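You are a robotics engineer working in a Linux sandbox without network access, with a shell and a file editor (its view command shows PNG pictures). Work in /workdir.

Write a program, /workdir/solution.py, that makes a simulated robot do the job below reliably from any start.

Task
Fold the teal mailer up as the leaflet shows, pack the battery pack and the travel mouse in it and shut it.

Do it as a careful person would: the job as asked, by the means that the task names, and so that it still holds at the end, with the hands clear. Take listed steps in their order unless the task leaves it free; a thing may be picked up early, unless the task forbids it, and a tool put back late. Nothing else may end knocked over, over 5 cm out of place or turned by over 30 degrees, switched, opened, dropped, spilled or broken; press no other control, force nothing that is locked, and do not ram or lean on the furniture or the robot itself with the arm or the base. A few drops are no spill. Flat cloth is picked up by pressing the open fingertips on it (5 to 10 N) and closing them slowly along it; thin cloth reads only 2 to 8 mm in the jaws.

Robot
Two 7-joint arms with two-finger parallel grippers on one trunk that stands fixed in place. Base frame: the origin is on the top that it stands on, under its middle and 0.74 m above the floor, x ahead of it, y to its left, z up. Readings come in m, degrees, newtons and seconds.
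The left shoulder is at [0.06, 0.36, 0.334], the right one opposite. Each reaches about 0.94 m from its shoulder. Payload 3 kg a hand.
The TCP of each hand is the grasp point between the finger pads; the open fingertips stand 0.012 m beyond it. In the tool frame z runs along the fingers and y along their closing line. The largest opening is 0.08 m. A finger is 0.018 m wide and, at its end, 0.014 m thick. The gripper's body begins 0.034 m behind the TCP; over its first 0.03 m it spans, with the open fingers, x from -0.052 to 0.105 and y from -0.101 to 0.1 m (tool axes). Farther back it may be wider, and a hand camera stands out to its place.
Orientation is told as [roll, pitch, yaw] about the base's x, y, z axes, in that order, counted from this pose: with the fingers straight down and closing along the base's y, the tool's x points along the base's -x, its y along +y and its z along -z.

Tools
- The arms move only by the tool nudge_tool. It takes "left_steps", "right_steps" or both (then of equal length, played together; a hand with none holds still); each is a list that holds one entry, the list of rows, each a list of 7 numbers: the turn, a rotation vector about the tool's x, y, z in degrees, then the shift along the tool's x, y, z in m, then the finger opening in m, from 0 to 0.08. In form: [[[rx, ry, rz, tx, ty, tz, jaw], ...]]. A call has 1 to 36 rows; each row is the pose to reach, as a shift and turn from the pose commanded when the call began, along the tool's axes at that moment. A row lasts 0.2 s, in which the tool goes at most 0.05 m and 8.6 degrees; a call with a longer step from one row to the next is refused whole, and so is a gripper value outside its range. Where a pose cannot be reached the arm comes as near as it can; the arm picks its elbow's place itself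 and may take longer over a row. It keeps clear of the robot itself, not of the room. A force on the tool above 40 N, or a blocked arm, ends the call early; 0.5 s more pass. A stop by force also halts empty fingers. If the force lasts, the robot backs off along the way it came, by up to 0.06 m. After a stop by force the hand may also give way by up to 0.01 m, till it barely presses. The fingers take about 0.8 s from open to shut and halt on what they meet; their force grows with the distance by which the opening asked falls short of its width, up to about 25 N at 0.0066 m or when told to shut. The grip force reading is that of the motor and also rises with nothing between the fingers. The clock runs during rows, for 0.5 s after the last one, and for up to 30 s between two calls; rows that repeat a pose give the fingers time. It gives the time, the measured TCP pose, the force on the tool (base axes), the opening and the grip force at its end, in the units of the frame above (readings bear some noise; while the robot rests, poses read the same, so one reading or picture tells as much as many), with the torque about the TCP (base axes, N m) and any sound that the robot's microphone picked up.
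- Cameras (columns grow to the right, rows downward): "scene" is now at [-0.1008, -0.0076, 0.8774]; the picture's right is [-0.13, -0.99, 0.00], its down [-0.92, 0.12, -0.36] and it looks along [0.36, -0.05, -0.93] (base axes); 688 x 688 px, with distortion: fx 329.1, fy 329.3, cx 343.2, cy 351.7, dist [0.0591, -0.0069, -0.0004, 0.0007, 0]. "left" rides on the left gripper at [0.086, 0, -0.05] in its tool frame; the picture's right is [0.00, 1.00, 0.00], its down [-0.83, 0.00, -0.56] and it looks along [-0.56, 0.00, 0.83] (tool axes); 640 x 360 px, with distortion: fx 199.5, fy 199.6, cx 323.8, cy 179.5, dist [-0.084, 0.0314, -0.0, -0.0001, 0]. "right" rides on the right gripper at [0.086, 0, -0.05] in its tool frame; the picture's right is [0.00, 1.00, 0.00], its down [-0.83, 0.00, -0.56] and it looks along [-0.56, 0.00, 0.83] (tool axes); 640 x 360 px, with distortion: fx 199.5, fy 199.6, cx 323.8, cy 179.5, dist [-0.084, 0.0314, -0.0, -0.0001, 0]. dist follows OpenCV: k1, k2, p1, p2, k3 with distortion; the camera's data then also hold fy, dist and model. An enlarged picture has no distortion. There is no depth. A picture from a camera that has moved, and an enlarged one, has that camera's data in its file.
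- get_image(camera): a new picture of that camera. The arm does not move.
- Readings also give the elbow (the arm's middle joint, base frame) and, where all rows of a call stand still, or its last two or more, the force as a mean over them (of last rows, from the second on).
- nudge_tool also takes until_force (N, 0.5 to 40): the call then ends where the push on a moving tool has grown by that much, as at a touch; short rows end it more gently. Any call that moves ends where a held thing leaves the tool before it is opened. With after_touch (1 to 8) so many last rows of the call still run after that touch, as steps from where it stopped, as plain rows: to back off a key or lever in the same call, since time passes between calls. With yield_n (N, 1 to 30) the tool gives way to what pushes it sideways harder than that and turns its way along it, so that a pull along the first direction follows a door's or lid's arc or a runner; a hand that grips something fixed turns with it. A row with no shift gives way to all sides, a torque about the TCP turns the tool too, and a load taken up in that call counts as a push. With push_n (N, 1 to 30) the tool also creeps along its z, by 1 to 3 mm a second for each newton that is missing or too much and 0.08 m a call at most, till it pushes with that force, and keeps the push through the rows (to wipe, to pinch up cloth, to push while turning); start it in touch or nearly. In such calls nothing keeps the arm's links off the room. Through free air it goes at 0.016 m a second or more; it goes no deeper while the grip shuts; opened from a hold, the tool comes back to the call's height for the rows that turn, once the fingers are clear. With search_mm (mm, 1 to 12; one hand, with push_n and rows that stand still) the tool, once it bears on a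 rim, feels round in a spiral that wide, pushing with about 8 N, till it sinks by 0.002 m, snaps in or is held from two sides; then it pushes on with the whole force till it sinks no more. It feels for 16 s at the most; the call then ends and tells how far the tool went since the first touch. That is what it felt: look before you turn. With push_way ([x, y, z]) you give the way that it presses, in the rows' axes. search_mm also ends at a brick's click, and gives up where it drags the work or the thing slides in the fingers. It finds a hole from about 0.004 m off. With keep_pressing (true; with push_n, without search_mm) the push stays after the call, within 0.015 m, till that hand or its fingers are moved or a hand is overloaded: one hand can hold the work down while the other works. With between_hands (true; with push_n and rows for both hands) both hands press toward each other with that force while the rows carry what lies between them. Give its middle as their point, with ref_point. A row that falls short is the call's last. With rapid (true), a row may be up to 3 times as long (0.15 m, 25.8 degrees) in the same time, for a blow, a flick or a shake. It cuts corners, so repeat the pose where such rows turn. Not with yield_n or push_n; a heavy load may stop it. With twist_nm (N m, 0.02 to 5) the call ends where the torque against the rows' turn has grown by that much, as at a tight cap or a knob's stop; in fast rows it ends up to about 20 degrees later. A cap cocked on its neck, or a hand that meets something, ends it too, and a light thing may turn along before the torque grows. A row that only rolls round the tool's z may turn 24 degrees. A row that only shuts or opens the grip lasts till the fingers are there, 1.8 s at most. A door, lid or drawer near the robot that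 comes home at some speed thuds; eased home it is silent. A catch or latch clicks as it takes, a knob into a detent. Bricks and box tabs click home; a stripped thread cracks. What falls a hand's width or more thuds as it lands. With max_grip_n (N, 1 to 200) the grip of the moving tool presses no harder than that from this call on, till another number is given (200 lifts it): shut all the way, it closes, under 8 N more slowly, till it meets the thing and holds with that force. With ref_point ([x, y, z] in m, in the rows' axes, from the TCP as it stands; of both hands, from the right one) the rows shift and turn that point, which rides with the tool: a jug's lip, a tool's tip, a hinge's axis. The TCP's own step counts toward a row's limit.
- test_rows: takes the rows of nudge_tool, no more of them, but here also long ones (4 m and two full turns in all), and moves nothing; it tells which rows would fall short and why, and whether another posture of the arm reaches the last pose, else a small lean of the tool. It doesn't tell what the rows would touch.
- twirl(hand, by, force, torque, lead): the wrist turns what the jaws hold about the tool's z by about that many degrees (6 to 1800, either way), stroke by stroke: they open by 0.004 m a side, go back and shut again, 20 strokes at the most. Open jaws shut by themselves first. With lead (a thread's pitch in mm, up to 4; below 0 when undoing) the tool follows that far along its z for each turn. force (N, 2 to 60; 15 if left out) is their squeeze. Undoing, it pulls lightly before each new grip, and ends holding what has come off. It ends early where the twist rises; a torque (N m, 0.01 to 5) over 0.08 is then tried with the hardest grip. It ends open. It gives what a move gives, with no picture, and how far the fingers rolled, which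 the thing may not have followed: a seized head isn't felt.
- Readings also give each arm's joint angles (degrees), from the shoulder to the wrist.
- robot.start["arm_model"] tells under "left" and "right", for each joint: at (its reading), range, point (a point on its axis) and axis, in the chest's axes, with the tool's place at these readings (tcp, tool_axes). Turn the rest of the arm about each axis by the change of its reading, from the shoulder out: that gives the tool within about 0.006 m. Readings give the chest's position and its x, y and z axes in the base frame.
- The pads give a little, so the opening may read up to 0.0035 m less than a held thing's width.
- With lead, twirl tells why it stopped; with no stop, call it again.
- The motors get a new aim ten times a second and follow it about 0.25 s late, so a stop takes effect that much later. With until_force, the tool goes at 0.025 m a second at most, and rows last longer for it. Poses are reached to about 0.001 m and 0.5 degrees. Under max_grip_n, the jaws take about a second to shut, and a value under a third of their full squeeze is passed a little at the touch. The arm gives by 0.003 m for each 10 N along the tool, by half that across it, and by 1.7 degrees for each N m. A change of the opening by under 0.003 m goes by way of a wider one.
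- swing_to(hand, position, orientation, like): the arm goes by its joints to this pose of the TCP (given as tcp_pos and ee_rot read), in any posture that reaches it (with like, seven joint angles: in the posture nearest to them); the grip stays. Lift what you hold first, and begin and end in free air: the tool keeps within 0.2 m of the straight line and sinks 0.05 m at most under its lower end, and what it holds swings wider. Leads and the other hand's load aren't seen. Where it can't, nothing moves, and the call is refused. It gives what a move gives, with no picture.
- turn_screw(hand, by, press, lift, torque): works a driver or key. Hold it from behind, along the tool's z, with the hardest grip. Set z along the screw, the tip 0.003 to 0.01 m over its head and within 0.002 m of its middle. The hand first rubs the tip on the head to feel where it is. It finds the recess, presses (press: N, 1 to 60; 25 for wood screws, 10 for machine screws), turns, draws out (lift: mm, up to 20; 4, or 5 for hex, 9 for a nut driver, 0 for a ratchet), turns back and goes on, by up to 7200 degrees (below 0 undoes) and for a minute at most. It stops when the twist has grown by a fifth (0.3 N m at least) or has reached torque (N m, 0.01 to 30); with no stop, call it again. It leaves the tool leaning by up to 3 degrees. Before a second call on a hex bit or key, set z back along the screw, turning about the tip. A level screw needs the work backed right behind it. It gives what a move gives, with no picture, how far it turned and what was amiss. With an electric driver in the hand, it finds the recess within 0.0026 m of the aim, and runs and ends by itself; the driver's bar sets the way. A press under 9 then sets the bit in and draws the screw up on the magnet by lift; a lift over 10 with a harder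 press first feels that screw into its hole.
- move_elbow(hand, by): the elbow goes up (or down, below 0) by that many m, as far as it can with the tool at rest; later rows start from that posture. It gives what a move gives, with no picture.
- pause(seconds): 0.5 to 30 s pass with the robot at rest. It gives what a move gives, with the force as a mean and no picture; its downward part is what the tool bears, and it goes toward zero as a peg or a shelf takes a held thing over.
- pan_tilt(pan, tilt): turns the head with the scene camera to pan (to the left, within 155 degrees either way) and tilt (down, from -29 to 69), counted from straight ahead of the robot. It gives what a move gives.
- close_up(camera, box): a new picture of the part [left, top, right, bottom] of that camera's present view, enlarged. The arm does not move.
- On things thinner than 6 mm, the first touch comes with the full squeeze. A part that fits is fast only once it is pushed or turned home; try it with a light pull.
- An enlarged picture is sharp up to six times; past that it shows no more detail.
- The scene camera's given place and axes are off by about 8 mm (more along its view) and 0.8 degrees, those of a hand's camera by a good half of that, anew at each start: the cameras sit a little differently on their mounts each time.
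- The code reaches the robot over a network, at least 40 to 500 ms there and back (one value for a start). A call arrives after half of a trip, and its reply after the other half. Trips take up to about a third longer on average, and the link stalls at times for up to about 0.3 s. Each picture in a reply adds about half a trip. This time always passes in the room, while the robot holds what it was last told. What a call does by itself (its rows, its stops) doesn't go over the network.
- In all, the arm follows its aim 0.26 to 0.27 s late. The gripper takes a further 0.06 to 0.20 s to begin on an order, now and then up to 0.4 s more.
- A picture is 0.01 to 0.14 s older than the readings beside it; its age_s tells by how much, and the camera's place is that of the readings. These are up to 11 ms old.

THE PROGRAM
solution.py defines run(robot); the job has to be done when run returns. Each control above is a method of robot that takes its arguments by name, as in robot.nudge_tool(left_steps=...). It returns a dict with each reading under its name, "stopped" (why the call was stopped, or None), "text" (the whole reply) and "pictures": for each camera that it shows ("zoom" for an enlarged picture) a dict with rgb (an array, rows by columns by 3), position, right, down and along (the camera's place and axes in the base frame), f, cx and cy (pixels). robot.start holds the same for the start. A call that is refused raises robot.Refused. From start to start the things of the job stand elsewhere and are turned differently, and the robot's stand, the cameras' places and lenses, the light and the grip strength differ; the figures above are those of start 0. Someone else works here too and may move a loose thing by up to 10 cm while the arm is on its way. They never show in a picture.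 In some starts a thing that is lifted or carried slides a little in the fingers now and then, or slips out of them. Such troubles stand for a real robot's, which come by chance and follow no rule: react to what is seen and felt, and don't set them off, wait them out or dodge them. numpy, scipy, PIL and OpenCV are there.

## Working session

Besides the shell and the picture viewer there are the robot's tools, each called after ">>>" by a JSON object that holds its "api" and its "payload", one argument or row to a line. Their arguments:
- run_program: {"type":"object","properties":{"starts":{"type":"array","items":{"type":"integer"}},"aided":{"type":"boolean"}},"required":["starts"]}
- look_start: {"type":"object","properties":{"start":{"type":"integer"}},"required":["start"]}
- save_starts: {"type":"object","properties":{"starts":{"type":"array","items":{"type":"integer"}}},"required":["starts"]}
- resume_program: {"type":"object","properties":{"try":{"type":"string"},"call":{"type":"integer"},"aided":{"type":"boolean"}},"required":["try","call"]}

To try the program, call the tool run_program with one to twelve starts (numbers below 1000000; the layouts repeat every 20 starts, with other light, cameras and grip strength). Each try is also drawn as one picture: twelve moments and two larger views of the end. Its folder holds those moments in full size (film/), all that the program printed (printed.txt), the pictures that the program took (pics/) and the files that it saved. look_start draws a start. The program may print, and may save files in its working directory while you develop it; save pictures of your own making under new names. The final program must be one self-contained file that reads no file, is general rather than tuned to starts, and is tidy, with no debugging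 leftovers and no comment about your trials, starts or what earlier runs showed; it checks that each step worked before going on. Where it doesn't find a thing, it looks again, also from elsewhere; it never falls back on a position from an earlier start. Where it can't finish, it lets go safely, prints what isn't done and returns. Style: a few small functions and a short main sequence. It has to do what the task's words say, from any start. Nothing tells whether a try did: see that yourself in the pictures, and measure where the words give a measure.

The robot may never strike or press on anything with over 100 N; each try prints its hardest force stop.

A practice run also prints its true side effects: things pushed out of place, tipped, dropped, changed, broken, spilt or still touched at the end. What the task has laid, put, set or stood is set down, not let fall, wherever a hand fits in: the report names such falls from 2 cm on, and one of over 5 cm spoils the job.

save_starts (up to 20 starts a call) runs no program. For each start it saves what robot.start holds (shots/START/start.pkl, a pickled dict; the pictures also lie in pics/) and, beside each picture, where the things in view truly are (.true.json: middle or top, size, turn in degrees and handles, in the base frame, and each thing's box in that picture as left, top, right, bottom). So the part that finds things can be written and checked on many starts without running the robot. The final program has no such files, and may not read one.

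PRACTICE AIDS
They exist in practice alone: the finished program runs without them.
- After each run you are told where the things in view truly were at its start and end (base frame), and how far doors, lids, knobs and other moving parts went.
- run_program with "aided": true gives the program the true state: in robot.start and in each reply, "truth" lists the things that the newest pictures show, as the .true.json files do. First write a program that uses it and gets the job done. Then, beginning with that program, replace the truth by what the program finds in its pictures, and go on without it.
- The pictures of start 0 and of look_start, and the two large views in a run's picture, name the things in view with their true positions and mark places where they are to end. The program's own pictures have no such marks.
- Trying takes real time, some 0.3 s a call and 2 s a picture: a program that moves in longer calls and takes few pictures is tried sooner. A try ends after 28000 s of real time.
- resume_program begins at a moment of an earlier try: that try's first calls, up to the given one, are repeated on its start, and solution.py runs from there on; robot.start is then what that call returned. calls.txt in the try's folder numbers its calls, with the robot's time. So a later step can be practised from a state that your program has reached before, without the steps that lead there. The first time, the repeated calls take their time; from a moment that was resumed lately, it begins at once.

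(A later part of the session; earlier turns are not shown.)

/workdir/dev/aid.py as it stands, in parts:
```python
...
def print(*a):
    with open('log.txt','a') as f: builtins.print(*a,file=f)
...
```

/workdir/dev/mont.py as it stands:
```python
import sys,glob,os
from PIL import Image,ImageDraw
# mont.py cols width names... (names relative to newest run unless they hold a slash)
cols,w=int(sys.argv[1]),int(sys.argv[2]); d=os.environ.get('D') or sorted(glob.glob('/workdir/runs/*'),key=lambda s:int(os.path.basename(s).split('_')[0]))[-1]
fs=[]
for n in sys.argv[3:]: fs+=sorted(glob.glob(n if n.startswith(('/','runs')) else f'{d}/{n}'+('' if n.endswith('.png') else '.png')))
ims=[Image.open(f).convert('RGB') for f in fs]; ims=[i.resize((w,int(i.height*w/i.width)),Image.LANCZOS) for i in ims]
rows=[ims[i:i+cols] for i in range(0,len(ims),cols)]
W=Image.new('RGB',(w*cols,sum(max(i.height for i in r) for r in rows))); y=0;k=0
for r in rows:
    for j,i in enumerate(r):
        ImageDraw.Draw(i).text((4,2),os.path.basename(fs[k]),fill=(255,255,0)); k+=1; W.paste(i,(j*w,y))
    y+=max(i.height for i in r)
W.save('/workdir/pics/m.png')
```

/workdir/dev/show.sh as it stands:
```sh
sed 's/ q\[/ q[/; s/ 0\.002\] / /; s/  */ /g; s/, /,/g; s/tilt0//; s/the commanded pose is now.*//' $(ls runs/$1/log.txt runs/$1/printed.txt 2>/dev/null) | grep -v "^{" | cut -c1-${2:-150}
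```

>>> {"api": "run_program", "payload": {
  "starts": [3,11,16,0,12,15,9],
  "aided": true
}}

```text
start 3: the program ran to its end; ended at 826 s after 403 calls; force stops 1, the hardest at 40 N; side effects: none; picture: runs/069_start3/film.png
truly, at the start (base frame, m): teal mailer middle [0.29, -0.15, 0.002], turned 68.0 degrees; battery pack middle [0.174, 0.094, 0.008], turned 115.0 degrees; teal mailer inside top [0.286, -0.148, 0.003], turned 68.0 degrees; travel mouse middle [0.305, -0.48, 0.013], turned 96.0 degrees; teal mailer right front ear middle [0.407, -0.078, 0.002], turned to -0.0 degrees (shut 90.0, open 0.0); teal mailer left front ear middle [0.324, -0.284, 0.002], turned to -0.0 degrees (shut 90.0, open 0.0); teal mailer right inner wall middle [0.359, 0.022, 0.002], turned to 0.0 degrees (shut 90.0, open 0.0); teal mailer right wall top middle [0.347, -0.008, 0.002], turned to 0.0 degrees (shut 90.0, open 0.0); teal mailer left inner wall middle [0.22, -0.322, 0.002], turned to 0.0 degrees (shut 90.0, open 0.0); teal mailer right outer wall middle [0.335, -0.038, 0.002], turned to -0.0 degrees (shut 90.0, open 0.0); teal mailer front wall middle [0.367, -0.181, 0.002], turned to 0.0 degrees (shut 90.0, open 0.0); teal mailer left wall top middle [0.232, -0.292, 0.002], turned to 0.0 degrees (shut 90.0, open 0.0); teal mailer left outer wall middle [0.245, -0.262, 0.002], turned to -0.0 degrees (shut 90.0, open 0.0)
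truly, at the end (base frame, m): teal mailer middle [0.371, 0.04, 0.002], turned -86.0 degrees; battery pack middle [0.374, 0.009, 0.011], turned -176.0 degrees; travel mouse middle [0.37, 0.064, 0.016], turned 94.0 degrees; teal mailer left lid wing middle [0.379, 0.142, 0.095], turned to -9.8 degrees (shut 90.0, open 0.0); teal mailer left wall top middle [0.365, 0.127, 0.06], turned to 91.2 degrees (shut 90.0, open 0.0); teal mailer left outer wall middle [0.365, 0.131, 0.031], turned to 89.5 degrees (shut 90.0, open 0.0); teal mailer left inner wall middle [0.365, 0.124, 0.031], turned to 88.1 degrees (shut 90.0, open 0.0); teal mailer left front ear middle [0.333, 0.125, 0.031], turned to 89.4 degrees (shut 90.0, open 0.0); teal mailer lid middle [0.384, 0.041, 0.092], turned to 55.0 degrees (shut 90.0, open 0.0); teal mailer tuck flap middle [0.316, 0.036, 0.12], turned to 42.8 degrees (shut 90.0, open 0.0); teal mailer right wall top middle [0.377, -0.048, 0.061], turned to 89.5 degrees (shut 90.0, open 0.0); teal mailer right lid wing middle [0.377, -0.038, 0.075], turned to 92.6 degrees (shut 90.0, open 0.0); teal mailer right outer wall middle [0.378, -0.051, 0.031], turned to 89.5 degrees (shut 90.0, open 0.0); teal mailer back wall middle [0.426, 0.044, 0.031], turned to 88.7 degrees (shut 90.0, open 0.0); teal mailer right inner wall middle [0.377, -0.044, 0.032], turned to 89.8 degrees (shut 90.0, open 0.0); teal mailer right front ear middle [0.345, -0.05, 0.031], turned to 89.4 degrees (shut 90.0, open 0.0)
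truly, parts that move: teal mailer right front ear turns from 90 (shut) to 0 (open) degrees: -0 at the start, -21.8 to 162.6 on the way, 89.4 at the end; teal mailer left front ear turns from 90 (shut) to 0 (open) degrees: -0 at the start, -21.8 to 164.8 on the way, 89.4 at the end; teal mailer right inner wall turns from 90 (shut) to 0 (open) degrees: 0 at the start, 0 to 107.8 on the way, 89.8 at the end; teal mailer right wall top turns from 90 (shut) to 0 (open) degrees: 0 at the start, -0.5 to 92.7 on the way, 89.5 at the end; teal mailer left inner wall turns from 90 (shut) to 0 (open) degrees: 0 at the start, 0 to 107.3 on the way, 88.1 at the end; teal mailer right outer wall turns from 90 (shut) to 0 (open) degrees: -0 at the start, -0.1 to 90.6 on the way, 89.5 at the end; teal mailer front wall turns from 90 (shut) to 0 (open) degrees: 0 at the start, 0 to 145.9 on the way, 86.4 at the end; teal mailer left wall top turns from 90 (shut) to 0 (open) degrees: 0 at the start, -0.2 to 99.1 on the way, 91.2 at the end

start 11: the program ran to its end; ended at 552 s after 259 calls; force stops 1, the hardest at 40 N; side effects: mailer front is still touched; picture: runs/069_start11/film.png
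truly, at the start (base frame, m): teal mailer middle [0.266, -0.035, 0.002], turned 61.0 degrees; battery pack middle [0.392, 0.258, 0.008], turned -176.0 degrees; teal mailer inside top [0.262, -0.033, 0.003], turned 61.0 degrees; travel mouse middle [0.287, -0.378, 0.013], turned 95.0 degrees; teal mailer left front ear middle [0.283, -0.172, 0.002], turned to -0.0 degrees (shut 90.0, open 0.0); teal mailer front wall middle [0.338, -0.076, 0.002], turned to 0.0 degrees (shut 90.0, open 0.0); teal mailer right front ear middle [0.392, 0.022, 0.002], turned to -0.0 degrees (shut 90.0, open 0.0); teal mailer right inner wall middle [0.357, 0.127, 0.002], turned to 0.0 degrees (shut 90.0, open 0.0)
truly, at the end (base frame, m): teal mailer middle [0.331, 0.027, 0.023], turned -39.0 degrees; battery pack middle [0.385, 0.291, 0.008], turned -171.0 degrees; teal mailer inside top [0.333, 0.029, 0.026], turned -39.0 degrees; travel mouse middle [0.287, -0.378, 0.013], turned 95.0 degrees; teal mailer right front ear middle [0.35, -0.09, 0.025], turned to 88.4 degrees (shut 90.0, open 0.0); teal mailer left inner wall middle [0.187, 0.118, 0.072], turned to 0.2 degrees (shut 90.0, open 0.0); teal mailer front wall middle [0.281, -0.034, 0.002], turned to 22.8 degrees (shut 90.0, open 0.0); teal mailer left wall top middle [0.213, 0.106, 0.056], turned to 0.1 degrees (shut 90.0, open 0.0); teal mailer left outer wall middle [0.238, 0.095, 0.039], turned to 34.4 degrees (shut 90.0, open 0.0); teal mailer right outer wall middle [0.424, -0.05, 0.023], turned to 0.7 degrees (shut 90.0, open 0.0); teal mailer left back ear middle [0.306, 0.134, 0.077], turned to 87.8 degrees (shut 90.0, open 0.0); teal mailer right wall top middle [0.45, -0.071, 0.024], turned to -0.3 degrees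 (shut 90.0, open 0.0); teal mailer left front ear middle [0.214, 0.023, 0.025], turned to 87.5 degrees (shut 90.0, open 0.0); teal mailer right back ear middle [0.442, 0.022, 0.077], turned to 87.7 degrees (shut 90.0, open 0.0); teal mailer right inner wall middle [0.474, -0.092, 0.024], turned to -0.2 degrees (shut 90.0, open 0.0); teal mailer back wall middle [0.38, 0.086, 0.056], turned to -0.7 degrees (shut 90.0, open 0.0)
truly, parts that move: teal mailer left front ear turns from 90 (shut) to 0 (open) degrees: -0 at the start, -23.4 to 163 on the way, 87.5 at the end; teal mailer front wall turns from 90 (shut) to 0 (open) degrees: 0 at the start, 0 to 146.4 on the way, 22.8 at the end; teal mailer right front ear turns from 90 (shut) to 0 (open) degrees: -0 at the start, -23.4 to 163.8 on the way, 88.4 at the end; teal mailer right inner wall turns from 90 (shut) to 0 (open) degrees: 0 at the start, -0.2 to 0.3 on the way, -0.2 at the end; teal mailer right wall top turns from 90 (shut) to 0 (open) degrees: 0 at the start, -0.3 to 0 on the way, -0.3 at the end; teal mailer right outer wall turns from 90 (shut) to 0 (open) degrees: -0 at the start, -0 to 0.7 on the way, 0.7 at the end; teal mailer right back ear turns from 90 (shut) to 0 (open) degrees: 0 at the start, -0.5 to 164.4 on the way, 87.7 at the end; teal mailer right lid wing turns from 90 (shut) to 0 (open) degrees: 0 at the start, 0 to 1.4 on the way, 1.2 at the end

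start 16: the program ran to its end; ended at 793 s after 396 calls; force stops 0; side effects: none; picture: runs/069_start16/film.png
truly, at the start (base frame, m): teal mailer middle [0.213, -0.109, 0.002], turned 78.0 degrees; battery pack middle [0.313, 0.149, 0.008], turned -175.0 degrees; teal mailer inside top [0.209, -0.108, 0.003], turned 78.0 degrees; travel mouse middle [0.255, -0.48, 0.013], turned 96.0 degrees; blue test lead middle [0.04, -0.887, 0.003]; blue test plug middle [-0.058, -0.845, 0.006], turned 90.0 degrees; blue test plug middle [-0.058, -0.929, 0.006], turned 90.0 degrees; red trackball ball middle [0.094, -0.55, 0.024], turned -147.0 degrees; small white dish middle [0.094, -0.55, 0.01], turned -147.0 degrees; white test plug middle [-0.058, -0.977, 0.006], turned 90.0 degrees; white test lead middle [0.04, -1.019, 0.003]; white test plug middle [-0.058, -1.061, 0.006], turned 90.0 degrees; teal mailer right front ear middle [0.317, -0.017, 0.002], turned to -0.0 degrees (shut 90.0, open 0.0); teal mailer front wall middle [0.295, -0.126, 0.002], turned to 0.0 degrees (shut 90.0, open 0.0)
truly, at the end (base frame, m): teal mailer middle [0.33, 0.044, 0.002], turned -84.0 degrees; teal mailer left lid wing middle [0.331, 0.146, 0.093], turned to -3.9 degrees (shut 90.0, open 0.0); teal mailer left wall top middle [0.32, 0.131, 0.06], turned to 94.9 degrees (shut 90.0, open 0.0); teal mailer left outer wall middle [0.32, 0.135, 0.031], turned to 89.5 degrees (shut 90.0, open 0.0); teal mailer left inner wall middle [0.321, 0.128, 0.031], turned to 84.4 degrees (shut 90.0, open 0.0); teal mailer left front ear middle [0.288, 0.128, 0.031], turned to 89.4 degrees (shut 90.0, open 0.0); teal mailer lid middle [0.342, 0.046, 0.091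], turned to 54.0 degrees (shut 90.0, open 0.0); teal mailer right wall top middle [0.34, -0.043, 0.061], turned to 88.0 degrees (shut 90.0, open 0.0); teal mailer tuck flap middle [0.274, 0.038, 0.117], turned to 46.9 degrees (shut 90.0, open 0.0); teal mailer right lid wing middle [0.338, -0.034, 0.074], turned to 92.3 degrees (shut 90.0, open 0.0); teal mailer back wall middle [0.384, 0.05, 0.031], turned to 89.9 degrees (shut 90.0, open 0.0); teal mailer right outer wall middle [0.34, -0.046, 0.031], turned to 89.5 degrees (shut 90.0, open 0.0); teal mailer right inner wall middle [0.34, -0.039, 0.032], turned to 91.3 degrees (shut 90.0, open 0.0); teal mailer front wall middle [0.274, 0.038, 0.031], turned to 85.8 degrees (shut 90.0, open 0.0); red trackball ball middle [0.094, -0.55, 0.024], turned -147.0 degrees
truly, parts that move: teal mailer right front ear turns from 90 (shut) to 0 (open) degrees: -0 at the start, -23.8 to 162.3 on the way, 89.4 at the end; teal mailer front wall turns from 90 (shut) to 0 (open) degrees: 0 at the start, 0 to 146.6 on the way, 85.8 at the end; teal mailer right inner wall turns from 90 (shut) to 0 (open) degrees: 0 at the start, 0 to 111.2 on the way, 91.3 at the end; teal mailer right wall top turns from 90 (shut) to 0 (open) degrees: 0 at the start, -0.4 to 91.1 on the way, 88 at the end; teal mailer right outer wall turns from 90 (shut) to 0 (open) degrees: -0 at the start, -0.1 to 90.5 on the way, 89.5 at the end; teal mailer left front ear turns from 90 (shut) to 0 (open) degrees: -0 at the start, -23.8 to 162.4 on the way, 89.4 at the end; teal mailer left inner wall turns from 90 (shut) to 0 (open) degrees: 0 at the start, 0 to 110.1 on the way, 84.4 at the end; teal mailer left wall top turns from 90 (shut) to 0 (open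) degrees: 0 at the start, -0.2 to 94.9 on the way, 94.9 at the end

start 0: the program ran to its end; ended at 895 s after 407 calls; force stops 2, the hardest at 41 N; side effects: none; picture: runs/069_start0/film.png
truly, at the start (base frame, m): teal mailer middle [0.306, -0.037, 0.002], turned 110.0 degrees; battery pack middle [0.272, 0.32, 0.008], turned -108.0 degrees; teal mailer inside top [0.302, -0.038, 0.003], turned 110.0 degrees; travel mouse middle [0.305, -0.38, 0.013], turned 96.0 degrees; teal mailer right front ear middle [0.346, 0.095, 0.002], turned to -0.0 degrees (shut 90.0, open 0.0); teal mailer front wall middle [0.384, -0.009, 0.002], turned to 0.0 degrees (shut 90.0, open 0.0); teal mailer left inner wall middle [0.369, -0.212, 0.002], turned to 0.0 degrees (shut 90.0, open 0.0); teal mailer right wall top middle [0.254, 0.107, 0.002], turned to 0.0 degrees (shut 90.0, open 0.0); teal mailer right inner wall middle [0.243, 0.138, 0.002], turned to 0.0 degrees (shut 90.0, open 0.0); teal mailer right outer wall middle [0.265, 0.076, 0.002], turned to -0.0 degrees (shut 90.0, open 0.0); teal mailer left wall top middle [0.358, -0.181, 0.002], turned to 0.0 degrees (shut 90.0, open 0.0); teal mailer left front ear middle [0.421, -0.114, 0.002], turned to -0.0 degrees (shut 90.0, open 0.0); teal mailer left outer wall middle [0.347, -0.15, 0.002], turned to -0.0 degrees (shut 90.0, open 0.0)
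truly, at the end (base frame, m): teal mailer middle [0.364, 0.033, 0.002], turned -88.0 degrees; battery pack middle [0.367, -0.003, 0.011], turned -179.0 degrees; travel mouse middle [0.364, 0.054, 0.016], turned 92.0 degrees; teal mailer left lid wing middle [0.376, 0.134, 0.095], turned to -9.4 degrees (shut 90.0, open 0.0); teal mailer left wall top middle [0.361, 0.121, 0.06], turned to 91.1 degrees (shut 90.0, open 0.0); teal mailer left outer wall middle [0.361, 0.124, 0.031], turned to 89.5 degrees (shut 90.0, open 0.0); teal mailer left inner wall middle [0.361, 0.117, 0.031], turned to 88.3 degrees (shut 90.0, open 0.0); teal mailer left front ear middle [0.329, 0.12, 0.031], turned to 89.4 degrees (shut 90.0, open 0.0); teal mailer right lid wing middle [0.367, -0.047, 0.074], turned to 88.9 degrees (shut 90.0, open 0.0); teal mailer right wall top middle [0.367, -0.055, 0.061], turned to 87.2 degrees (shut 90.0, open 0.0); teal mailer lid middle [0.377, 0.033, 0.092], turned to 55.4 degrees (shut 90.0, open 0.0); teal mailer tuck flap middle [0.31, 0.031, 0.12], turned to 41.4 degrees (shut 90.0, open 0.0); teal mailer right outer wall middle [0.367, -0.058, 0.031], turned to 89.5 degrees (shut 90.0, open 0.0); teal mailer right inner wall middle [0.367, -0.051, 0.032], turned to 92.1 degrees (shut 90.0, open 0.0); teal mailer right front ear middle [0.334, -0.056, 0.031], turned to 89.4 degrees (shut 90.0, open 0.0); teal mailer back wall middle [0.419, 0.035, 0.031], turned to 88.3 degrees (shut 90.0, open 0.0)
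truly, parts that move: teal mailer right front ear turns from 90 (shut) to 0 (open) degrees: -0 at the start, -24.8 to 161.9 on the way, 89.4 at the end; teal mailer front wall turns from 90 (shut) to 0 (open) degrees: 0 at the start, 0 to 147 on the way, 86 at the end; teal mailer left inner wall turns from 90 (shut) to 0 (open) degrees: 0 at the start, 0 to 109.8 on the way, 88.3 at the end; teal mailer right wall top turns from 90 (shut) to 0 (open) degrees: 0 at the start, -0.4 to 90.4 on the way, 87.2 at the end; teal mailer right inner wall turns from 90 (shut) to 0 (open) degrees: 0 at the start, 0 to 110.8 on the way, 92.1 at the end; teal mailer right outer wall turns from 90 (shut) to 0 (open) degrees: -0 at the start, -0 to 90.5 on the way, 89.5 at the end; teal mailer left wall top turns from 90 (shut) to 0 (open) degrees: 0 at the start, -0.2 to 91.1 on the way, 91.1 at the end; teal mailer left front ear turns from 90 (shut) to 0 (open) degrees: -0 at the start, -24.8 to 162.9 on the way, 89.4 at the end

start 12: the program ran to its end; ended at 775 s after 397 calls; force stops 0; side effects: none; picture: runs/069_start12/film.png
truly, at the start (base frame, m): teal mailer middle [0.277, -0.026, 0.002], turned 120.0 degrees; battery pack middle [0.238, 0.323, 0.008], turned -106.0 degrees; teal mailer inside top [0.273, -0.028, 0.003], turned 120.0 degrees; travel mouse middle [0.305, -0.38, 0.013], turned 96.0 degrees; teal mailer left inner wall middle [0.369, -0.187, 0.002], turned to 0.0 degrees (shut 90.0, open 0.0); teal mailer left wall top middle [0.353, -0.159, 0.002], turned to 0.0 degrees (shut 90.0, open 0.0); teal mailer left front ear middle [0.403, -0.082, 0.002], turned to -0.0 degrees (shut 90.0, open 0.0); teal mailer left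 outer wall middle [0.337, -0.131, 0.002], turned to -0.0 degrees (shut 90.0, open 0.0); teal mailer left back ear middle [0.261, -0.163, 0.002], turned to 0.0 degrees (shut 90.0, open 0.0)
truly, at the end (base frame, m): teal mailer middle [0.374, 0.04, 0.002], turned -91.0 degrees; teal mailer left lid wing middle [0.377, 0.138, 0.071], turned to -29.2 degrees (shut 90.0, open 0.0); teal mailer left wall top middle [0.375, 0.128, 0.06], turned to 91.2 degrees (shut 90.0, open 0.0); teal mailer left outer wall middle [0.375, 0.131, 0.031], turned to 89.4 degrees (shut 90.0, open 0.0); teal mailer left inner wall middle [0.375, 0.124, 0.031], turned to 88.1 degrees (shut 90.0, open 0.0); teal mailer left front ear middle [0.343, 0.128, 0.032], turned to 89.4 degrees (shut 90.0, open 0.0); teal mailer right wall top middle [0.372, -0.048, 0.061], turned to 87.3 degrees (shut 90.0, open 0.0); teal mailer lid middle [0.376, 0.04, 0.061], turned to 90.7 degrees (shut 90.0, open 0.0); teal mailer right outer wall middle [0.372, -0.051, 0.031], turned to 89.5 degrees (shut 90.0, open 0.0); red trackball ball middle [0.158, -0.46, 0.024], turned -156.0 degrees; teal mailer right lid wing middle [0.374, -0.039, 0.039], turned to 91.4 degrees (shut 90.0, open 0.0); teal mailer right inner wall middle [0.372, -0.044, 0.032], turned to 92.0 degrees (shut 90.0, open 0.0); teal mailer back wall middle [0.428, 0.039, 0.031], turned to 89.3 degrees (shut 90.0, open 0.0); teal mailer right front ear middle [0.339, -0.047, 0.032], turned to 89.4 degrees (shut 90.0, open 0.0); small white dish middle [0.158, -0.46, 0.01], turned -156.0 degrees; teal mailer tuck flap middle [0.323, 0.041, 0.035], turned to 88.3 degrees (shut 90.0, open 0.0)
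truly, parts that move: teal mailer left inner wall turns from 90 (shut) to 0 (open) degrees: 0 at the start, 0 to 106.6 on the way, 88.1 at the end; teal mailer left wall top turns from 90 (shut) to 0 (open) degrees: 0 at the start, -0.2 to 91.6 on the way, 91.2 at the end; teal mailer left front ear turns from 90 (shut) to 0 (open) degrees: -0 at the start, -27.2 to 165 on the way, 89.4 at the end; teal mailer left outer wall turns from 90 (shut) to 0 (open) degrees: -0 at the start, -0 to 90.5 on the way, 89.4 at the end; teal mailer left back ear turns from 90 (shut) to 0 (open) degrees: 0 at the start, 0 to 166.2 on the way, 89.4 at the end; teal mailer right front ear turns from 90 (shut) to 0 (open) degrees: -0 at the start, -27.2 to 162.7 on the way, 89.4 at the end; teal mailer right inner wall turns from 90 (shut) to 0 (open) degrees: 0 at the start, 0 to 107.1 on the way, 92 at the end; teal mailer right wall top turns from 90 (shut) to 0 (open) degrees: 0 at the start, -0.4 to 90.4 on the way, 87.3 at the end

start 15: the program ran to its end; ended at 819 s after 398 calls; force stops 0; side effects: none; picture: runs/069_start15/film.png
truly, at the start (base frame, m): teal mailer middle [0.3, 0.21, 0.002], turned 75.0 degrees; battery pack middle [0.312, 0.546, 0.008], turned 105.0 degrees; teal mailer inside top [0.296, 0.211, 0.003], turned 75.0 degrees; travel mouse middle [0.164, -0.145, 0.013], turned -160.0 degrees; teal mailer right inner wall middle [0.347, 0.39, 0.002], turned to 0.0 degrees (shut 90.0, open 0.0); teal mailer right wall top middle [0.339, 0.358, 0.002], turned to 0.0 degrees (shut 90.0, open 0.0); teal mailer right outer wall middle [0.331, 0.327, 0.002], turned to -0.0 degrees (shut 90.0, open 0.0); teal mailer right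 front ear middle [0.408, 0.297, 0.002], turned to -0.0 degrees (shut 90.0, open 0.0); teal mailer left front ear middle [0.351, 0.082, 0.002], turned to -0.0 degrees (shut 90.0, open 0.0); teal mailer front wall middle [0.38, 0.189, 0.002], turned to 0.0 degrees (shut 90.0, open 0.0); teal mailer right back ear middle [0.249, 0.339, 0.002], turned to 0.0 degrees (shut 90.0, open 0.0)
truly, at the end (base frame, m): teal mailer middle [0.326, 0.047, 0.002], turned -84.0 degrees; teal mailer left lid wing middle [0.318, 0.145, 0.07], turned to -27.2 degrees (shut 90.0, open 0.0); teal mailer left wall top middle [0.317, 0.134, 0.06], turned to 94.0 degrees (shut 90.0, open 0.0); teal mailer left outer wall middle [0.316, 0.137, 0.031], turned to 89.5 degrees (shut 90.0, open 0.0); teal mailer left inner wall middle [0.317, 0.13, 0.031], turned to 85.3 degrees (shut 90.0, open 0.0); teal mailer left front ear middle [0.284, 0.13, 0.032], turned to 89.4 degrees (shut 90.0, open 0.0); teal mailer lid middle [0.329, 0.047, 0.061], turned to 91.0 degrees (shut 90.0, open 0.0); teal mailer back wall middle [0.38, 0.052, 0.031], turned to 88.9 degrees (shut 90.0, open 0.0); teal mailer right wall top middle [0.335, -0.041, 0.061], turned to 87.4 degrees (shut 90.0, open 0.0); teal mailer right outer wall middle [0.336, -0.044, 0.031], turned to 89.5 degrees (shut 90.0, open 0.0); teal mailer right lid wing middle [0.337, -0.032, 0.039], turned to 89.8 degrees (shut 90.0, open 0.0); teal mailer right inner wall middle [0.335, -0.037, 0.032], turned to 91.9 degrees (shut 90.0, open 0.0); teal mailer right front ear middle [0.303, -0.044, 0.032], turned to 89.4 degrees (shut 90.0, open 0.0); teal mailer tuck flap middle [0.276, 0.041, 0.035], turned to 87.8 degrees (shut 90.0, open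 0.0); teal mailer front wall middle [0.27, 0.041, 0.031], turned to 85.1 degrees (shut 90.0, open 0.0); red trackball ball middle [0.055, -0.201, 0.024], turned 176.0 degrees
truly, parts that move: teal mailer right inner wall turns from 90 (shut) to 0 (open) degrees: 0 at the start, 0 to 106.2 on the way, 91.9 at the end; teal mailer right wall top turns from 90 (shut) to 0 (open) degrees: 0 at the start, -0.5 to 90.8 on the way, 87.4 at the end; teal mailer right outer wall turns from 90 (shut) to 0 (open) degrees: -0 at the start, -0.1 to 90.5 on the way, 89.5 at the end; teal mailer right front ear turns from 90 (shut) to 0 (open) degrees: -0 at the start, -23.6 to 161.9 on the way, 89.4 at the end; teal mailer left front ear turns from 90 (shut) to 0 (open) degrees: -0 at the start, -23.6 to 162.6 on the way, 89.4 at the end; teal mailer front wall turns from 90 (shut) to 0 (open) degrees: 0 at the start, 0 to 146.5 on the way, 85.1 at the end; teal mailer right back ear turns from 90 (shut) to 0 (open) degrees: 0 at the start, 0 to 164.7 on the way, 89.5 at the end; teal mailer back wall turns from 90 (shut) to 0 (open) degrees: -0 at the start, -0.4 to 92.6 on the way, 88.9 at the end

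start 9: the program ran to its end; ended at 783 s after 398 calls; force stops 1, the hardest at 49 N; side effects: none; picture: runs/069_start9/film.png
truly, at the start (base frame, m): teal mailer middle [0.257, -0.142, 0.002], turned 111.0 degrees; battery pack middle [0.416, 0.007, 0.008], turned -121.0 degrees; teal mailer inside top [0.253, -0.144, 0.003], turned 111.0 degrees; travel mouse middle [0.301, -0.479, 0.013], turned 95.0 degrees; teal mailer front wall middle [0.335, -0.113, 0.002], turned to 0.0 degrees (shut 90.0, open 0.0); teal mailer right front ear middle [0.295, -0.01, 0.002], turned to -0.0 degrees (shut 90.0, open 0.0); teal mailer left front ear middle [0.373, -0.218, 0.002], turned to -0.0 degrees (shut 90.0, open 0.0); teal mailer left inner wall middle [0.322, -0.316, 0.002], turned to 0.0 degrees (shut 90.0, open 0.0); teal mailer right outer wall middle [0.214, -0.03, 0.002], turned to -0.0 degrees (shut 90.0, open 0.0); teal mailer left wall top middle [0.311, -0.286, 0.002], turned to 0.0 degrees (shut 90.0, open 0.0); teal mailer right wall top middle [0.203, 0.001, 0.002], turned to 0.0 degrees (shut 90.0, open 0.0); teal mailer right inner wall middle [0.192, 0.031, 0.002], turned to 0.0 degrees (shut 90.0, open 0.0); teal mailer left outer wall middle [0.299, -0.255, 0.002], turned to -0.0 degrees (shut 90.0, open 0.0)
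truly, at the end (base frame, m): teal mailer middle [0.386, -0.023, 0.002], turned -84.0 degrees; teal mailer right wall top middle [0.396, -0.11, 0.061], turned to 89.2 degrees (shut 90.0, open 0.0); teal mailer right outer wall middle [0.396, -0.113, 0.031], turned to 89.5 degrees (shut 90.0, open 0.0); teal mailer right lid wing middle [0.396, -0.102, 0.039], turned to 88.9 degrees (shut 90.0, open 0.0); teal mailer right inner wall middle [0.395, -0.106, 0.032], turned to 90.1 degrees (shut 90.0, open 0.0); teal mailer left lid wing middle [0.376, 0.075, 0.071], turned to -30.0 degrees (shut 90.0, open 0.0); teal mailer left wall top middle [0.376, 0.064, 0.061], turned to 90.4 degrees (shut 90.0, open 0.0); teal mailer left outer wall middle [0.376, 0.068, 0.031], turned to 89.4 degrees (shut 90.0, open 0.0); teal mailer left inner wall middle [0.377, 0.06, 0.032], turned to 89.0 degrees (shut 90.0, open 0.0); teal mailer lid middle [0.387, -0.023, 0.061], turned to 89.7 degrees (shut 90.0, open 0.0); teal mailer tuck flap middle [0.335, -0.029, 0.035], turned to 89.4 degrees (shut 90.0, open 0.0); teal mailer back wall middle [0.44, -0.017, 0.031], turned to 90.3 degrees (shut 90.0, open 0.0); teal mailer front wall middle [0.33, -0.029, 0.031], turned to 86.0 degrees (shut 90.0, open 0.0)
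truly, parts that move: teal mailer front wall turns from 90 (shut) to 0 (open) degrees: 0 at the start, 0 to 146 on the way, 86 at the end; teal mailer right front ear turns from 90 (shut) to 0 (open) degrees: -0 at the start, -22.3 to 162.5 on the way, 89.4 at the end; teal mailer left front ear turns from 90 (shut) to 0 (open) degrees: -0 at the start, -22.3 to 164.3 on the way, 89.4 at the end; teal mailer left inner wall turns from 90 (shut) to 0 (open) degrees: 0 at the start, 0 to 108.9 on the way, 89 at the end; teal mailer right outer wall turns from 90 (shut) to 0 (open) degrees: -0 at the start, -0 to 90.5 on the way, 89.5 at the end; teal mailer left wall top turns from 90 (shut) to 0 (open) degrees: 0 at the start, -0.2 to 91.1 on the way, 90.4 at the end; teal mailer right wall top turns from 90 (shut) to 0 (open) degrees: 0 at the start, -0.3 to 89.8 on the way, 89.2 at the end; teal mailer right inner wall turns from 90 (shut) to 0 (open) degrees: 0 at the start, 0 to 110.5 on the way, 90.1 at the end
```

```bash
cd /workdir; for s in 12 3; do sh dev/show.sh 069_start$s 150 | sed -n '/wing1 /,$p' | sed 's/ [LR]\(BE\|FE\|IW\|OW\|WT\)=[0-9]*//g'; done; for s in 3 16 0 12 15 9; do echo "-- $s"; grep -h "STOP\|POSTURE\|ELBOW\|leant\|ERR\|DRAG\|reach" runs/069_start$s/log.txt | grep -v "left the tool" | cut -c1-140; done
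```

```text
 p82 wing1 BW=90 FW=86 RLW=92 TF=44 @[0.402,-0.009,-93.0 
grip t=671 r p[0.3651,-0.0939,0.0483] d[ 0.6 0.8 -0.7] F[0.2,-0.1,0.4] g0.0001 q[-75 -34 122 160 -27 -15 86]
wing90 t=682 l p[0.454,0.0958,0.1289] d[ 4.7 10.6 3.1] F[7.6,21.2,8.0] g0.0385 q[ 15 15 3 143 90 58 26]
 p83 l LLW=24 lid=18 RLW=93 @[0.378,0.013,0.005] -94.0 tilt2
wing170 t=688 l p[0.466,0.0711,0.1304] d[ 8.8 14.1 4.6] F[13.9,26.2,11.2] g0.0057 q[ 16 16 4 140 94 56 27]
 p84 l LLW=41 lid=21 RLW=98 @[0.396,0.001,0.006] -107.0 tilt3
 p85 l BW=90 FW=86 LLW=20 lid=8 RLW=92 @[0.371,0.02,-89.0 
== fifth 701.7
 p86 wing2 BW=90 FW=86 LLW=20 lid=8 RLW=92 TF=44 @[0.374,0.038,-90.0 
hold t=710 l p[0.3624,0.1353,0.0734] d[-0.6 0.9 3.1] F[-4.3,0.8,19.5] g0.0 q[ 14 24 -4 154 98 77 3]
 p87 l BW=90 FW=86 LLW=20 lid=8 RLW=92 TF=44 @[0.374,0.038,-90.0 
48 t=720 r p[0.3614,0.0522,0.1256] d[ 2.3 -0.8 3. ] F[0.5,-1.5,5.8] g0.0774 q[ 45 18 6 127 16 48 -52]
 p88 l BW=90 FW=86 LLW=10 lid=40 RLW=92 TF=73 @[0.374,0.038,-91.0 
113 t=725 r p[0.3606,0.054,0.1106] d[-0.2 1. 0.7] F[-2.1,-0.5,2.9] g0.0565 q[ 53 16 1 135 0 29 -36]
 p89 l BW=91 FW=86 LLW=2 lid=47 RLW=92 TF=106 @[0.373,0.038,-91.0 
67 t=728 r p[0.3504,0.0537,0.091] d[0. 0.7 2. ] F[-0.5,1.9,4.9] g0.0554 q[ 69 18 -14 140 -27 16 -8]
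 p90 l BW=91 FW=86 LLW=-12 lid=62 RLW=92 TF=108 @[0.373,0.037,-91.0 
78 t=731 r p[0.3415,0.0538,0.087] d[1.7 0.8 3.7] F[0.3,-2.2,9.6] g0.0726 q[ 57 18 -1 139 -9 21 -26]
 p91 l BW=91 FW=85 LLW=-22 lid=71 RLW=92 TF=99 @[0.373,0.037,-91.0 
90 t=738 r p[0.3409,0.0546,0.076] d[-0.4 -0.7 5.9] F[-3.9,-4.2,19.9] g0.0722 q[ 51 20 4 136 3 25 -37]
 p92 l BW=90 FW=85 LLW=-29 lid=90 RLW=92 TF=90 @[0.374,0.04,-91.0 
 p93 l BW=89 FW=85 LLW=-29 lid=91 RLW=91 TF=88 @[0.374,0.04,-91.0 
 p94 shut LLW=-29 lid=91 RLW=91 @[0.374,0.04,-91.0 
 p85 wing1 BW=88 FW=86 RLW=93 TF=46 @[0.398,0.0,-91.0 
STOP 717.8 stopped in row 8 (right hand): the force on the tool passed its limit at 40 N (the readings are from after the stop); 
grip t=719 r p[0.3619,-0.086,0.0586] d[0. 0. 0.] F[-0.3,-0.3,0.0] g0.0 q[-73 -32 120 160 -29 -14 85]
wing90 t=731 l p[0.4454,0.105,0.1281] d[3.4 9.2 2.3] F[6.1,18.3,6.1] g0.0415 q[ 14 13 3 145 93 58 24]
 p86 l LLW=10 lid=26 RLW=93 @[0.378,0.016,0.005] -90.0 tilt2
wing170 t=737 l p[0.4563,0.0804,0.1293] d[ 5.4 12.6 3.5] F[9.4,26.8,10.8] g0.0061 q[ 16 14 4 143 96 55 26]
 p87 l LLW=38 lid=27 RLW=95 @[0.395,0.007,0.007] -101.0 tilt4
 p88 l BW=88 FW=86 LLW=17 lid=13 RLW=93 @[0.37,0.022,-85.0 
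== fifth 750.5
 p89 wing2 BW=88 FW=86 LLW=17 lid=13 RLW=93 TF=46 @[0.371,0.039,-85.0 
hold t=760 l p[0.3512,0.1343,0.0733] d[-0.3 0.7 3.1] F[-1.7,0.0,19.3] g0.0 q[ 15 23 -4 158 106 77 0]
 p90 l BW=88 FW=86 LLW=17 lid=13 RLW=93 TF=46 @[0.371,0.039,-85.0 
48 t=770 r p[0.3559,0.052,0.1249] d[ 1.1 -0.6 2.3] F[0.5,1.3,6.5] g0.0753 q[ 46 18 5 127 15 49 -55]
 p91 l BW=89 FW=86 lid=45 RLW=93 TF=67 @[0.371,0.039,-85.0 
113 t=774 r p[0.3557,0.0532,0.1095] d[-0.8 0.4 -0.4] F[-2.7,0.0,2.8] g0.0585 q[ 54 16 0 136 0 28 -40]
 p92 l BW=89 FW=86 LLW=-6 lid=50 RLW=93 TF=101 @[0.371,0.038,-86.0 
67 t=777 r p[0.3468,0.0524,0.091] d[0.6 0.5 2. ] F[-1.7,0.5,3.9] g0.0558 q[ 71 18 -16 141 -27 14 -13]
 p93 l BW=89 FW=86 LLW=-15 lid=64 RLW=93 TF=105 @[0.371,0.038,-86.0 
78 t=780 r p[0.3371,0.0518,0.0877] d[1.5 0.8 4.4] F[-0.5,-0.5,8.8] g0.0723 q[ 58 17 -2 140 -9 19 -31]
 p94 l BW=89 FW=86 LLW=-22 lid=73 RLW=93 TF=62 @[0.371,0.038,-86.0 
90 t=788 r p[0.3373,0.0524,0.0787] d[-0.2 -0.8 5.4] F[-2.1,-5.4,18.2] g0.0712 q[ 50 20 5 136 1 26 -41]
 p95 l BW=89 FW=86 LLW=-27 lid=88 RLW=93 TF=27 @[0.372,0.04,-86.0 
 p96 l BW=89 FW=86 LLW=-12 lid=67 RLW=93 TF=43 @[0.371,0.04,-86.0 
 p97 shut LLW=-10 lid=55 RLW=93 TF=43 @[0.371,0.04,-86.0 
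-- 3
DRAG [0.1152 0.0795 0.    ] [0.0845 0.0465 0.    ] -0.6
DRAG [0.0794 0.0711 0.    ] [0.0609 0.0433 0.    ] 0.1
STOP 717.8 stopped in row 8 (right hand): the force on the tool passed its limit at 40 N (the readings are from after the stop); the command
-- 16
DRAG [0.1342 0.0398 0.    ] [0.1058 0.0243 0.    ] -0.8
DRAG [0.0827 0.0354 0.    ] [0.0657 0.0215 0.    ] -0.3
POSTURE 250 right [ 51.  -2.  -0. 162.  -0.  21. -94.] [ 65.  -2. -15. 162.  -1.  20. -94.]
-- 0
DRAG [0.14 0.   0.  ] [ 0.1113 -0.0022  0.    ] 2.1
DRAG [0.0236 0.     0.    ] [ 0.0201 -0.0014  0.    ] -0.5
STOP 533.9 stopped in row 6 (left hand): the force on the tool passed its limit at 40 N (the readings are from after the stop); the commande
STOP 794.9 stopped in row 13 (left hand): the force on the tool passed its limit at 41 N (the readings are from after the stop); the command
-- 12
DRAG [0.14 0.   0.  ] [ 0.1052 -0.0023  0.    ] -0.1
DRAG [0.0726 0.     0.    ] [ 0.0604 -0.0006  0.    ] -0.5
ELBOW 654 [0.1642, 0.4918, 0.6127] [-77  36 121 148 -36  58  69]
-- 15
DRAG [ 0.0767 -0.1171  0.    ] [ 0.0631 -0.0803  0.    ] -0.2
DRAG [ 0.0259 -0.0598  0.    ] [ 0.0227 -0.0408  0.    ] -0.4
POSTURE 257 right [ 51.  -2.  -0. 161.   0.  21. -94.] [ 63.  -2. -13. 161.  -1.  21. -93.]
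ELBOW 557 [0.1696, 0.4332, 0.6335] [-33   9  -2 158 -10  28 -10]
ELBOW 560 [0.2003, 0.4527, 0.6168] [-32  16  -3 158 -13  21  -8]
-- 9
DRAG [0.1341 0.0403 0.    ] [0.1112 0.026  0.    ] -1.0
DRAG [0.0857 0.0377 0.    ] [0.0723 0.025  0.    ] -0.4
STOP 660.6 stopped in row 10 (left hand): the arm was blocked (forearm on something outside); the commanded pose is now the measured one
ELBOW 661 [0.1716, 0.4359, 0.6331] [-71  26 110 153 -37  42  70]
TXT 660.6 None the left forearm leant on something, up to 39 N
STOP 675.8 stopped in row 8 (right hand): the force on the tool passed its limit at 49 N (the readings are from after the stop); the command
```

```bash
cd /workdir && sh dev/show.sh 069_start11 150 | sed -n '/== second /,$p' | head -34 | sed 's/ [LR]\(BE\|FE\)=[0-9]*//g'
```

```text
== second 400.1
 p31 creased FW=82 LOW=42 @[0.37,0.069,0.095] -126.0 tilt26
push t=424 l p[0.5469,-0.0788,0.0184] d[-0.1 -0.1 0.2] F[-0.6,-0.6,0.6] g0.0705 q[ 39 55 3 78 0 67 -84]
lifted t=427 l p[0.5348,-0.0698,0.0528] d[ 0. 0.1 -0.1] F[0.2,0.5,-0.3] g0.0705 q[ 39 56 3 70 0 83 -84]
 p32 l FW=74 LOW=38 @[0.283,-0.002,-45.0 
raised t=435 l p[0.3631,0.0571,0.207] d[0. 0. 0.] F[0.4,-0.1,-0.1] g0.0705 q[ 37 -9 8 149 2 40 -82]
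pressed t=441 l p[0.3836,0.0317,0.1931] d[-0.1 -0.1 -0.2] F[-0.6,-0.1,-0.5] g0.0004 q[ 39 1 -3 142 49 50 -128]
 p33 r FW=72 LOW=38 @[0.283,-0.002,-45.0 
ear2 t=452 r p[0.3242,-0.0578,0.0347] d[ 0. -0.2 0.3] F[0.5,-1.1,1.1] g0.0795 q[ 56 20 -12 147 -94 9 -5]
 p34 r FW=39 @[0.324,0.021,0.031] -41.0 tilt33
ear3 t=456 r p[0.3244,-0.0573,0.0247] d[-0.7 0.1 5.7] F[1.2,0.5,20.3] g0.0789 q[ 55 22 -12 146 -94 8 -4]
 p35 r FW=24 LOW=38 @[0.327,0.025,0.024] -41.0 tilt24
eased t=465 r p[0.3265,-0.0594,0.025] d[-1.2 0.6 3.8] F[-3.8,4.0,12.9] g0.079 q[ 55 22 -12 146 -96 8 -3]
 p36 r FW=23 LOW=38 @[0.329,0.023,0.024] -41.0 tilt24
 p37 bw FW=23 LOW=38 @[0.329,0.023,0.024] -41.0 tilt24
TXT 473.8 None left hand out of reach,approached as far as the arm can: row 1 (row 1: the arm would meet the robot's body; short by 0.005 m and 0.0 de
TXT 475.0 None left hand out of reach,approached as far as the arm can: row 1 (row 1: the arm would meet the robot's body; short by 0.009 m and 0.0 de
90 t=475 l p[0.1412,0.1732,0.1391] d[0. 0. 0.] F[-1.0,0.0,-0.2] g0.0 q[ 62 -19 34 173 154 -13 -11]
 p38 l FW=23 LOW=38 @[0.329,0.023,0.024] -41.0 tilt24
TXT 477.5 None left hand out of reach,approached as far as the arm can: row 3 (row 3: joint 5 at its end (1 is at the shoulder); short by 0.013 m and 
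over t=478 l p[0.1918,0.1278,0.1316] d[0. 0. 0.] F[-1.3,0.3,0.7] g0.0 q[ 73 -2 -4 156 164 -18 -48]
 p39 l FW=23 LOW=38 @[0.329,0.023,0.024] -41.0 tilt24
TXT 482.0 None left hand out of reach,approached as far as the arm can: row 2 (row 2: joint 1,6 at its end (1 is at the shoulder); short by 0.025 m an
TXT 483.6 None left hand out of reach,approached as far as the arm can: row 1 (row 1: joint 1,6 at its end (1 is at the shoulder); short by 0.025 m an
145 t=484 l p[0.2079,0.1156,0.1206] d[0. 0. 0.] F[0.1,0.0,-0.1] g0.0329 q[164 -26 -87 160 111 -33 8]
 p40 l FW=23 LOW=34 @[0.329,0.023,0.023] -41.0 tilt23
 p41 rolled FW=23 LOW=34 @[0.329,0.023,0.023] -41.0 tilt23
TXT 487.8 None left hand out of reach,approached as far as the arm can: row 2 (row 2: joint 1,6 at its end (1 is at the shoulder); short by 0.005 m an
TXT 488.9 None left hand out of reach,approached as far as the arm can: row 1 (row 1: joint 1,6 at its end (1 is at the shoulder); short by 0.025 m an
jaw t=489 l p[0.2108,0.1154,0.1179] d[0. 0. 0.] F[0.5,-0.1,0.5] g0.0241 q[164 -26 -88 160 111 -33 7]
 p42 l FW=23 LOW=34 @[0.329,0.023,0.023] -41.0 tilt23
TXT 491.0 None left hand out of reach,approached as far as the arm can: row 2 (row 2: joint 1,6 at its end (1 is at the shoulder); short by 0.005 m an
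TXT 492.6 None left hand out of reach,approached as far as the arm can: row 1 (row 1: joint 1,6 at its end (1 is at the shoulder); short by 0.024 m an
jaw t=493 l p[0.2143,0.1155,0.116] d[0. 0. 0.] F[-0.2,0.0,0.5] g0.0002 q[163 -27 -89 160 110 -33 7]
```

```bash
cd /workdir && sh dev/show.sh 069_start11 150 | sed -n '/earsL/,/creased/p'| sed 's/ [LR]\(BE\|FE\)=[0-9]*//g'; sh dev/show.sh 069_start12 150 | sed -n '/earsL/,/creased/p'| sed 's/ [LR]\(BE\|FE\)=[0-9]*//g'; python - <<'E'
import pickle
from PIL import Image
for r,n in (('069_start11','p31'),):
    d=pickle.load(open(f'/workdir/runs/{r}/{n}.pkl','rb'))
    for c in ('left','right'): Image.fromarray(d['pictures'][c]['rgb']).save(f'/workdir/pics/{c}.png')
    print({k:v for k,v in d['reply'].items() if 'tcp' in k or 'gap' in k or 'force' in k})
E
D=runs/069_start11 python dev/mont.py 3 500 p29 p30 p31 /workdir/pics/left.png /workdir/pics/right.png
```

```text
 p26 earsL FW=80 @[0.377,0.065,-125.0 
grip t=370 r p[0.3181,0.0772,0.0437] d[ 0.8 -0.1 1.7] F[-0.5,-0.1,0.6] g0.0026 q[ 60 26 -1 134 1 20 4]
 p27 l FW=82 @[0.374,0.066,0.032] -125.0 tilt9
 p28 l FW=91 LIW=4 LOW=8 LWT=4 @[0.375,0.065,-125.0 
up t=392 l p[0.4318,0.1536,0.1181] d[-1.4 -0.6 0.3] F[0.4,0.6,0.1] g0.0 q[ 13 10 6 142 46 49 36]
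 p29 l FW=91 LIW=6 LOW=86 LWT=7 @[0.376,0.066,-125.0 
 p30 l FW=91 LOW=42 @[0.376,0.066,-126.0 
== second 400.1
 p31 creased FW=82 LOW=42 @[0.37,0.069,0.095] -126.0 tilt26
 p23 earsL FW=79 @[0.379,0.065,-125.0 
grip t=272 r p[0.3182,0.0762,0.0421] d[-0.4 -0.5 0.1] F[-0.5,-0.1,0.0] g0.0025 q[ 60 26 0 134 0 20 4]
 p24 l FW=81 @[0.377,0.067,0.033] -125.0 tilt9
 p25 l FW=90 LIW=4 LOW=8 LWT=5 @[0.379,0.066,-125.0 tilt1
up t=290 l p[0.4347,0.1543,0.1185] d[0.2 0.7 0.7] F[0.9,0.5,-0.5] g0.0001 q[ 14 11 4 142 46 50 36]
 p26 l FW=90 LIW=6 LOW=85 LWT=7 @[0.379,0.066,-125.0 
 p27 l FW=90 LOW=40 @[0.379,0.066,-125.0 
== second 296.5
 p28 creased FW=89 LOW=40 @[0.379,0.066,-125.0 
{'left_tcp_pos': [0.5037, 0.2537, 0.1568], 'left_contact_force': [1.0, -0.1, 0.0], 'left_finger_gap': 0.0, 'left_grip_force': 26.1, 'right_tcp_pos': [0.317, 0.0766, 0.1586], 'right_contact_force': [-0.7, -0.3, -0.5], 'right_finger_gap': 0.03, 'right_grip_force': 0.0}
```

View /workdir/pics/m.png

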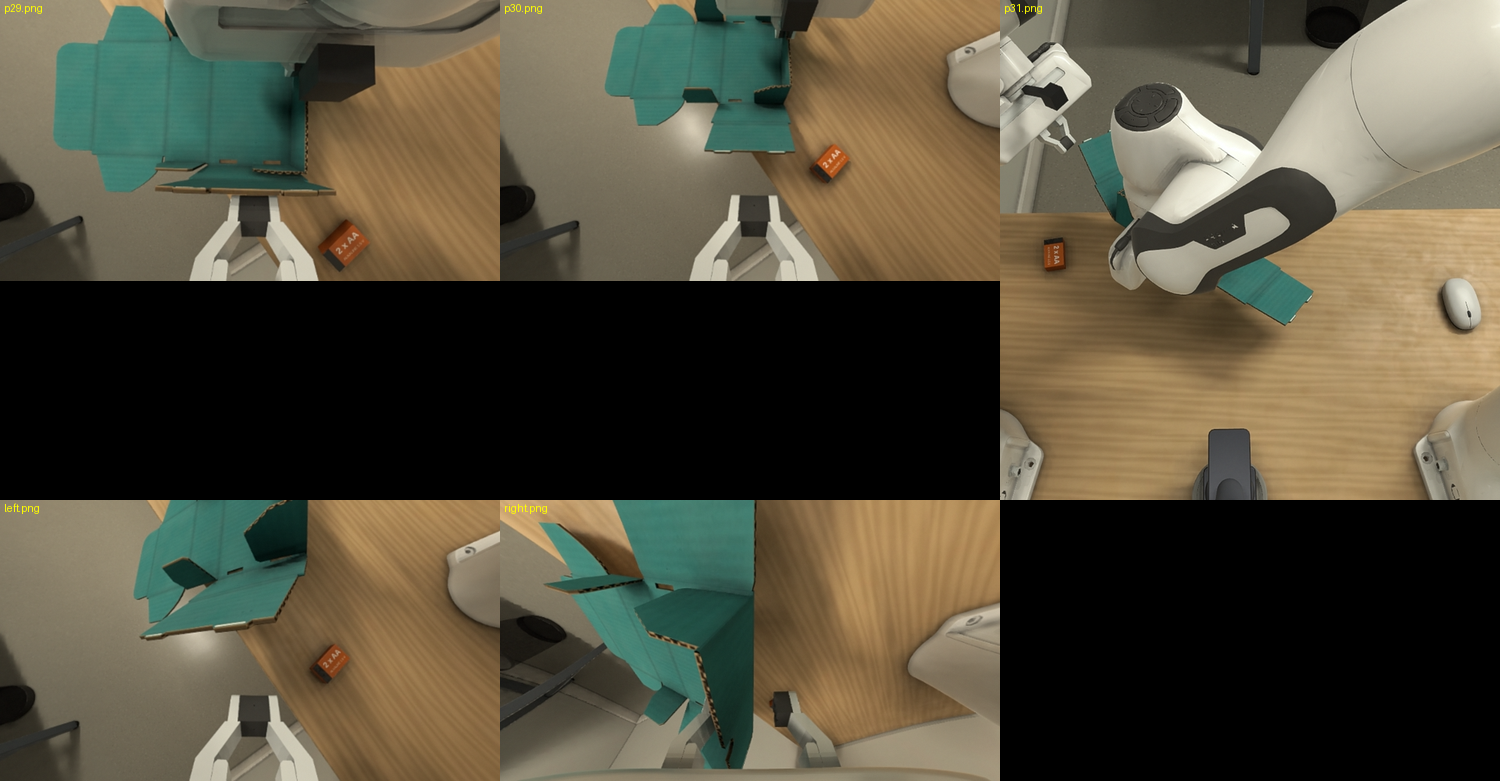

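```bash
cd /workdir && awk '$0~/ 39[3-9]\.| 40[0-1]\./' runs/069_start11/calls.txt | head; sh dev/show.sh 069_start0 130 | sed -n '/pinched/,/seated/p' | sed 's/ [LR]\(BE\|FE\)=[0-9]*//g' | cut -c1-110; for s in 3 16 0 12 15 9; do echo "$s: $(grep -c '^sq' runs/069_start$s/log.txt) $(grep -c '^palm' runs/069_start$s/log.txt) $(grep '^==' runs/069_start$s/log.txt | awk '{printf "%s:%d ",$2,$3}')"; done
```

```text
158 396.2 s nudge_tool
159 396.6 s get_image
160 398.2 s nudge_tool
161 400.1 s nudge_tool
162 400.5 s close_up
163 401.1 s get_image
164 401.7 s get_image
 p42 pinched FW=88 LIW=110 LOW=90 LWT=70 @[0.374,0.067,-122.0 
palm t=438 l p[0.4132,0.1458,0.03] d[0.1 0.2 1.6] F[0.5,1.2,5.4] g0.0091 q[ 29 20 2 152 -5 9 3]
 p43 l FW=87 LIW=110 LOW=90 LWT=70 @[0.374,0.067,-122.0 
TXT 442.4 click,click heard: click,click
seat t=442 l p[0.4135,0.1458,0.0286] d[-0.8 0.6 7.3] F[-4.9,3.9,24.4] g0.0096 q[ 29 20 1 152 -5 8 3]
 p44 l FW=87 LIW=100 LOW=90 LWT=80 @[0.374,0.067,-122.0 
seat t=446 l p[0.4136,0.1453,0.0278] d[-0.5 0.2 7. ] F[-3.1,0.9,23.2] g0.0124 q[ 29 20 2 152 -5 8 3]
 p45 l FW=87 LIW=92 LOW=90 LWT=88 @[0.374,0.067,-122.0 
 p46 seated BW=84 FW=87 LIW=91 LOW=90 LWT=89 lid=-3 @[0.375,0.067,-122.0 
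3: 3 2 survey:0 zero:52 first:145 first_b:237 second:341 second_b:437 third:562 fourth:643 fifth:750 
16: 2 2 survey:0 zero:53 first:140 first_b:230 second:331 second_b:414 third:535 fourth:615 fifth:718 
0: 2 2 survey:0 zero:34 first:121 first_b:218 second:332 second_b:429 third:568 fourth:698 fifth:811 
12: 2 2 survey:0 zero:30 first:110 first_b:199 second:296 second_b:378 third:495 fourth:598 fifth:701 
15: 2 2 survey:0 zero:53 first:145 first_b:236 second:340 second_b:424 third:550 fourth:635 fifth:741 
9: 2 2 survey:0 zero:52 first:137 first_b:226 second:325 second_b:407 third:526 fourth:604 fifth:708 
```

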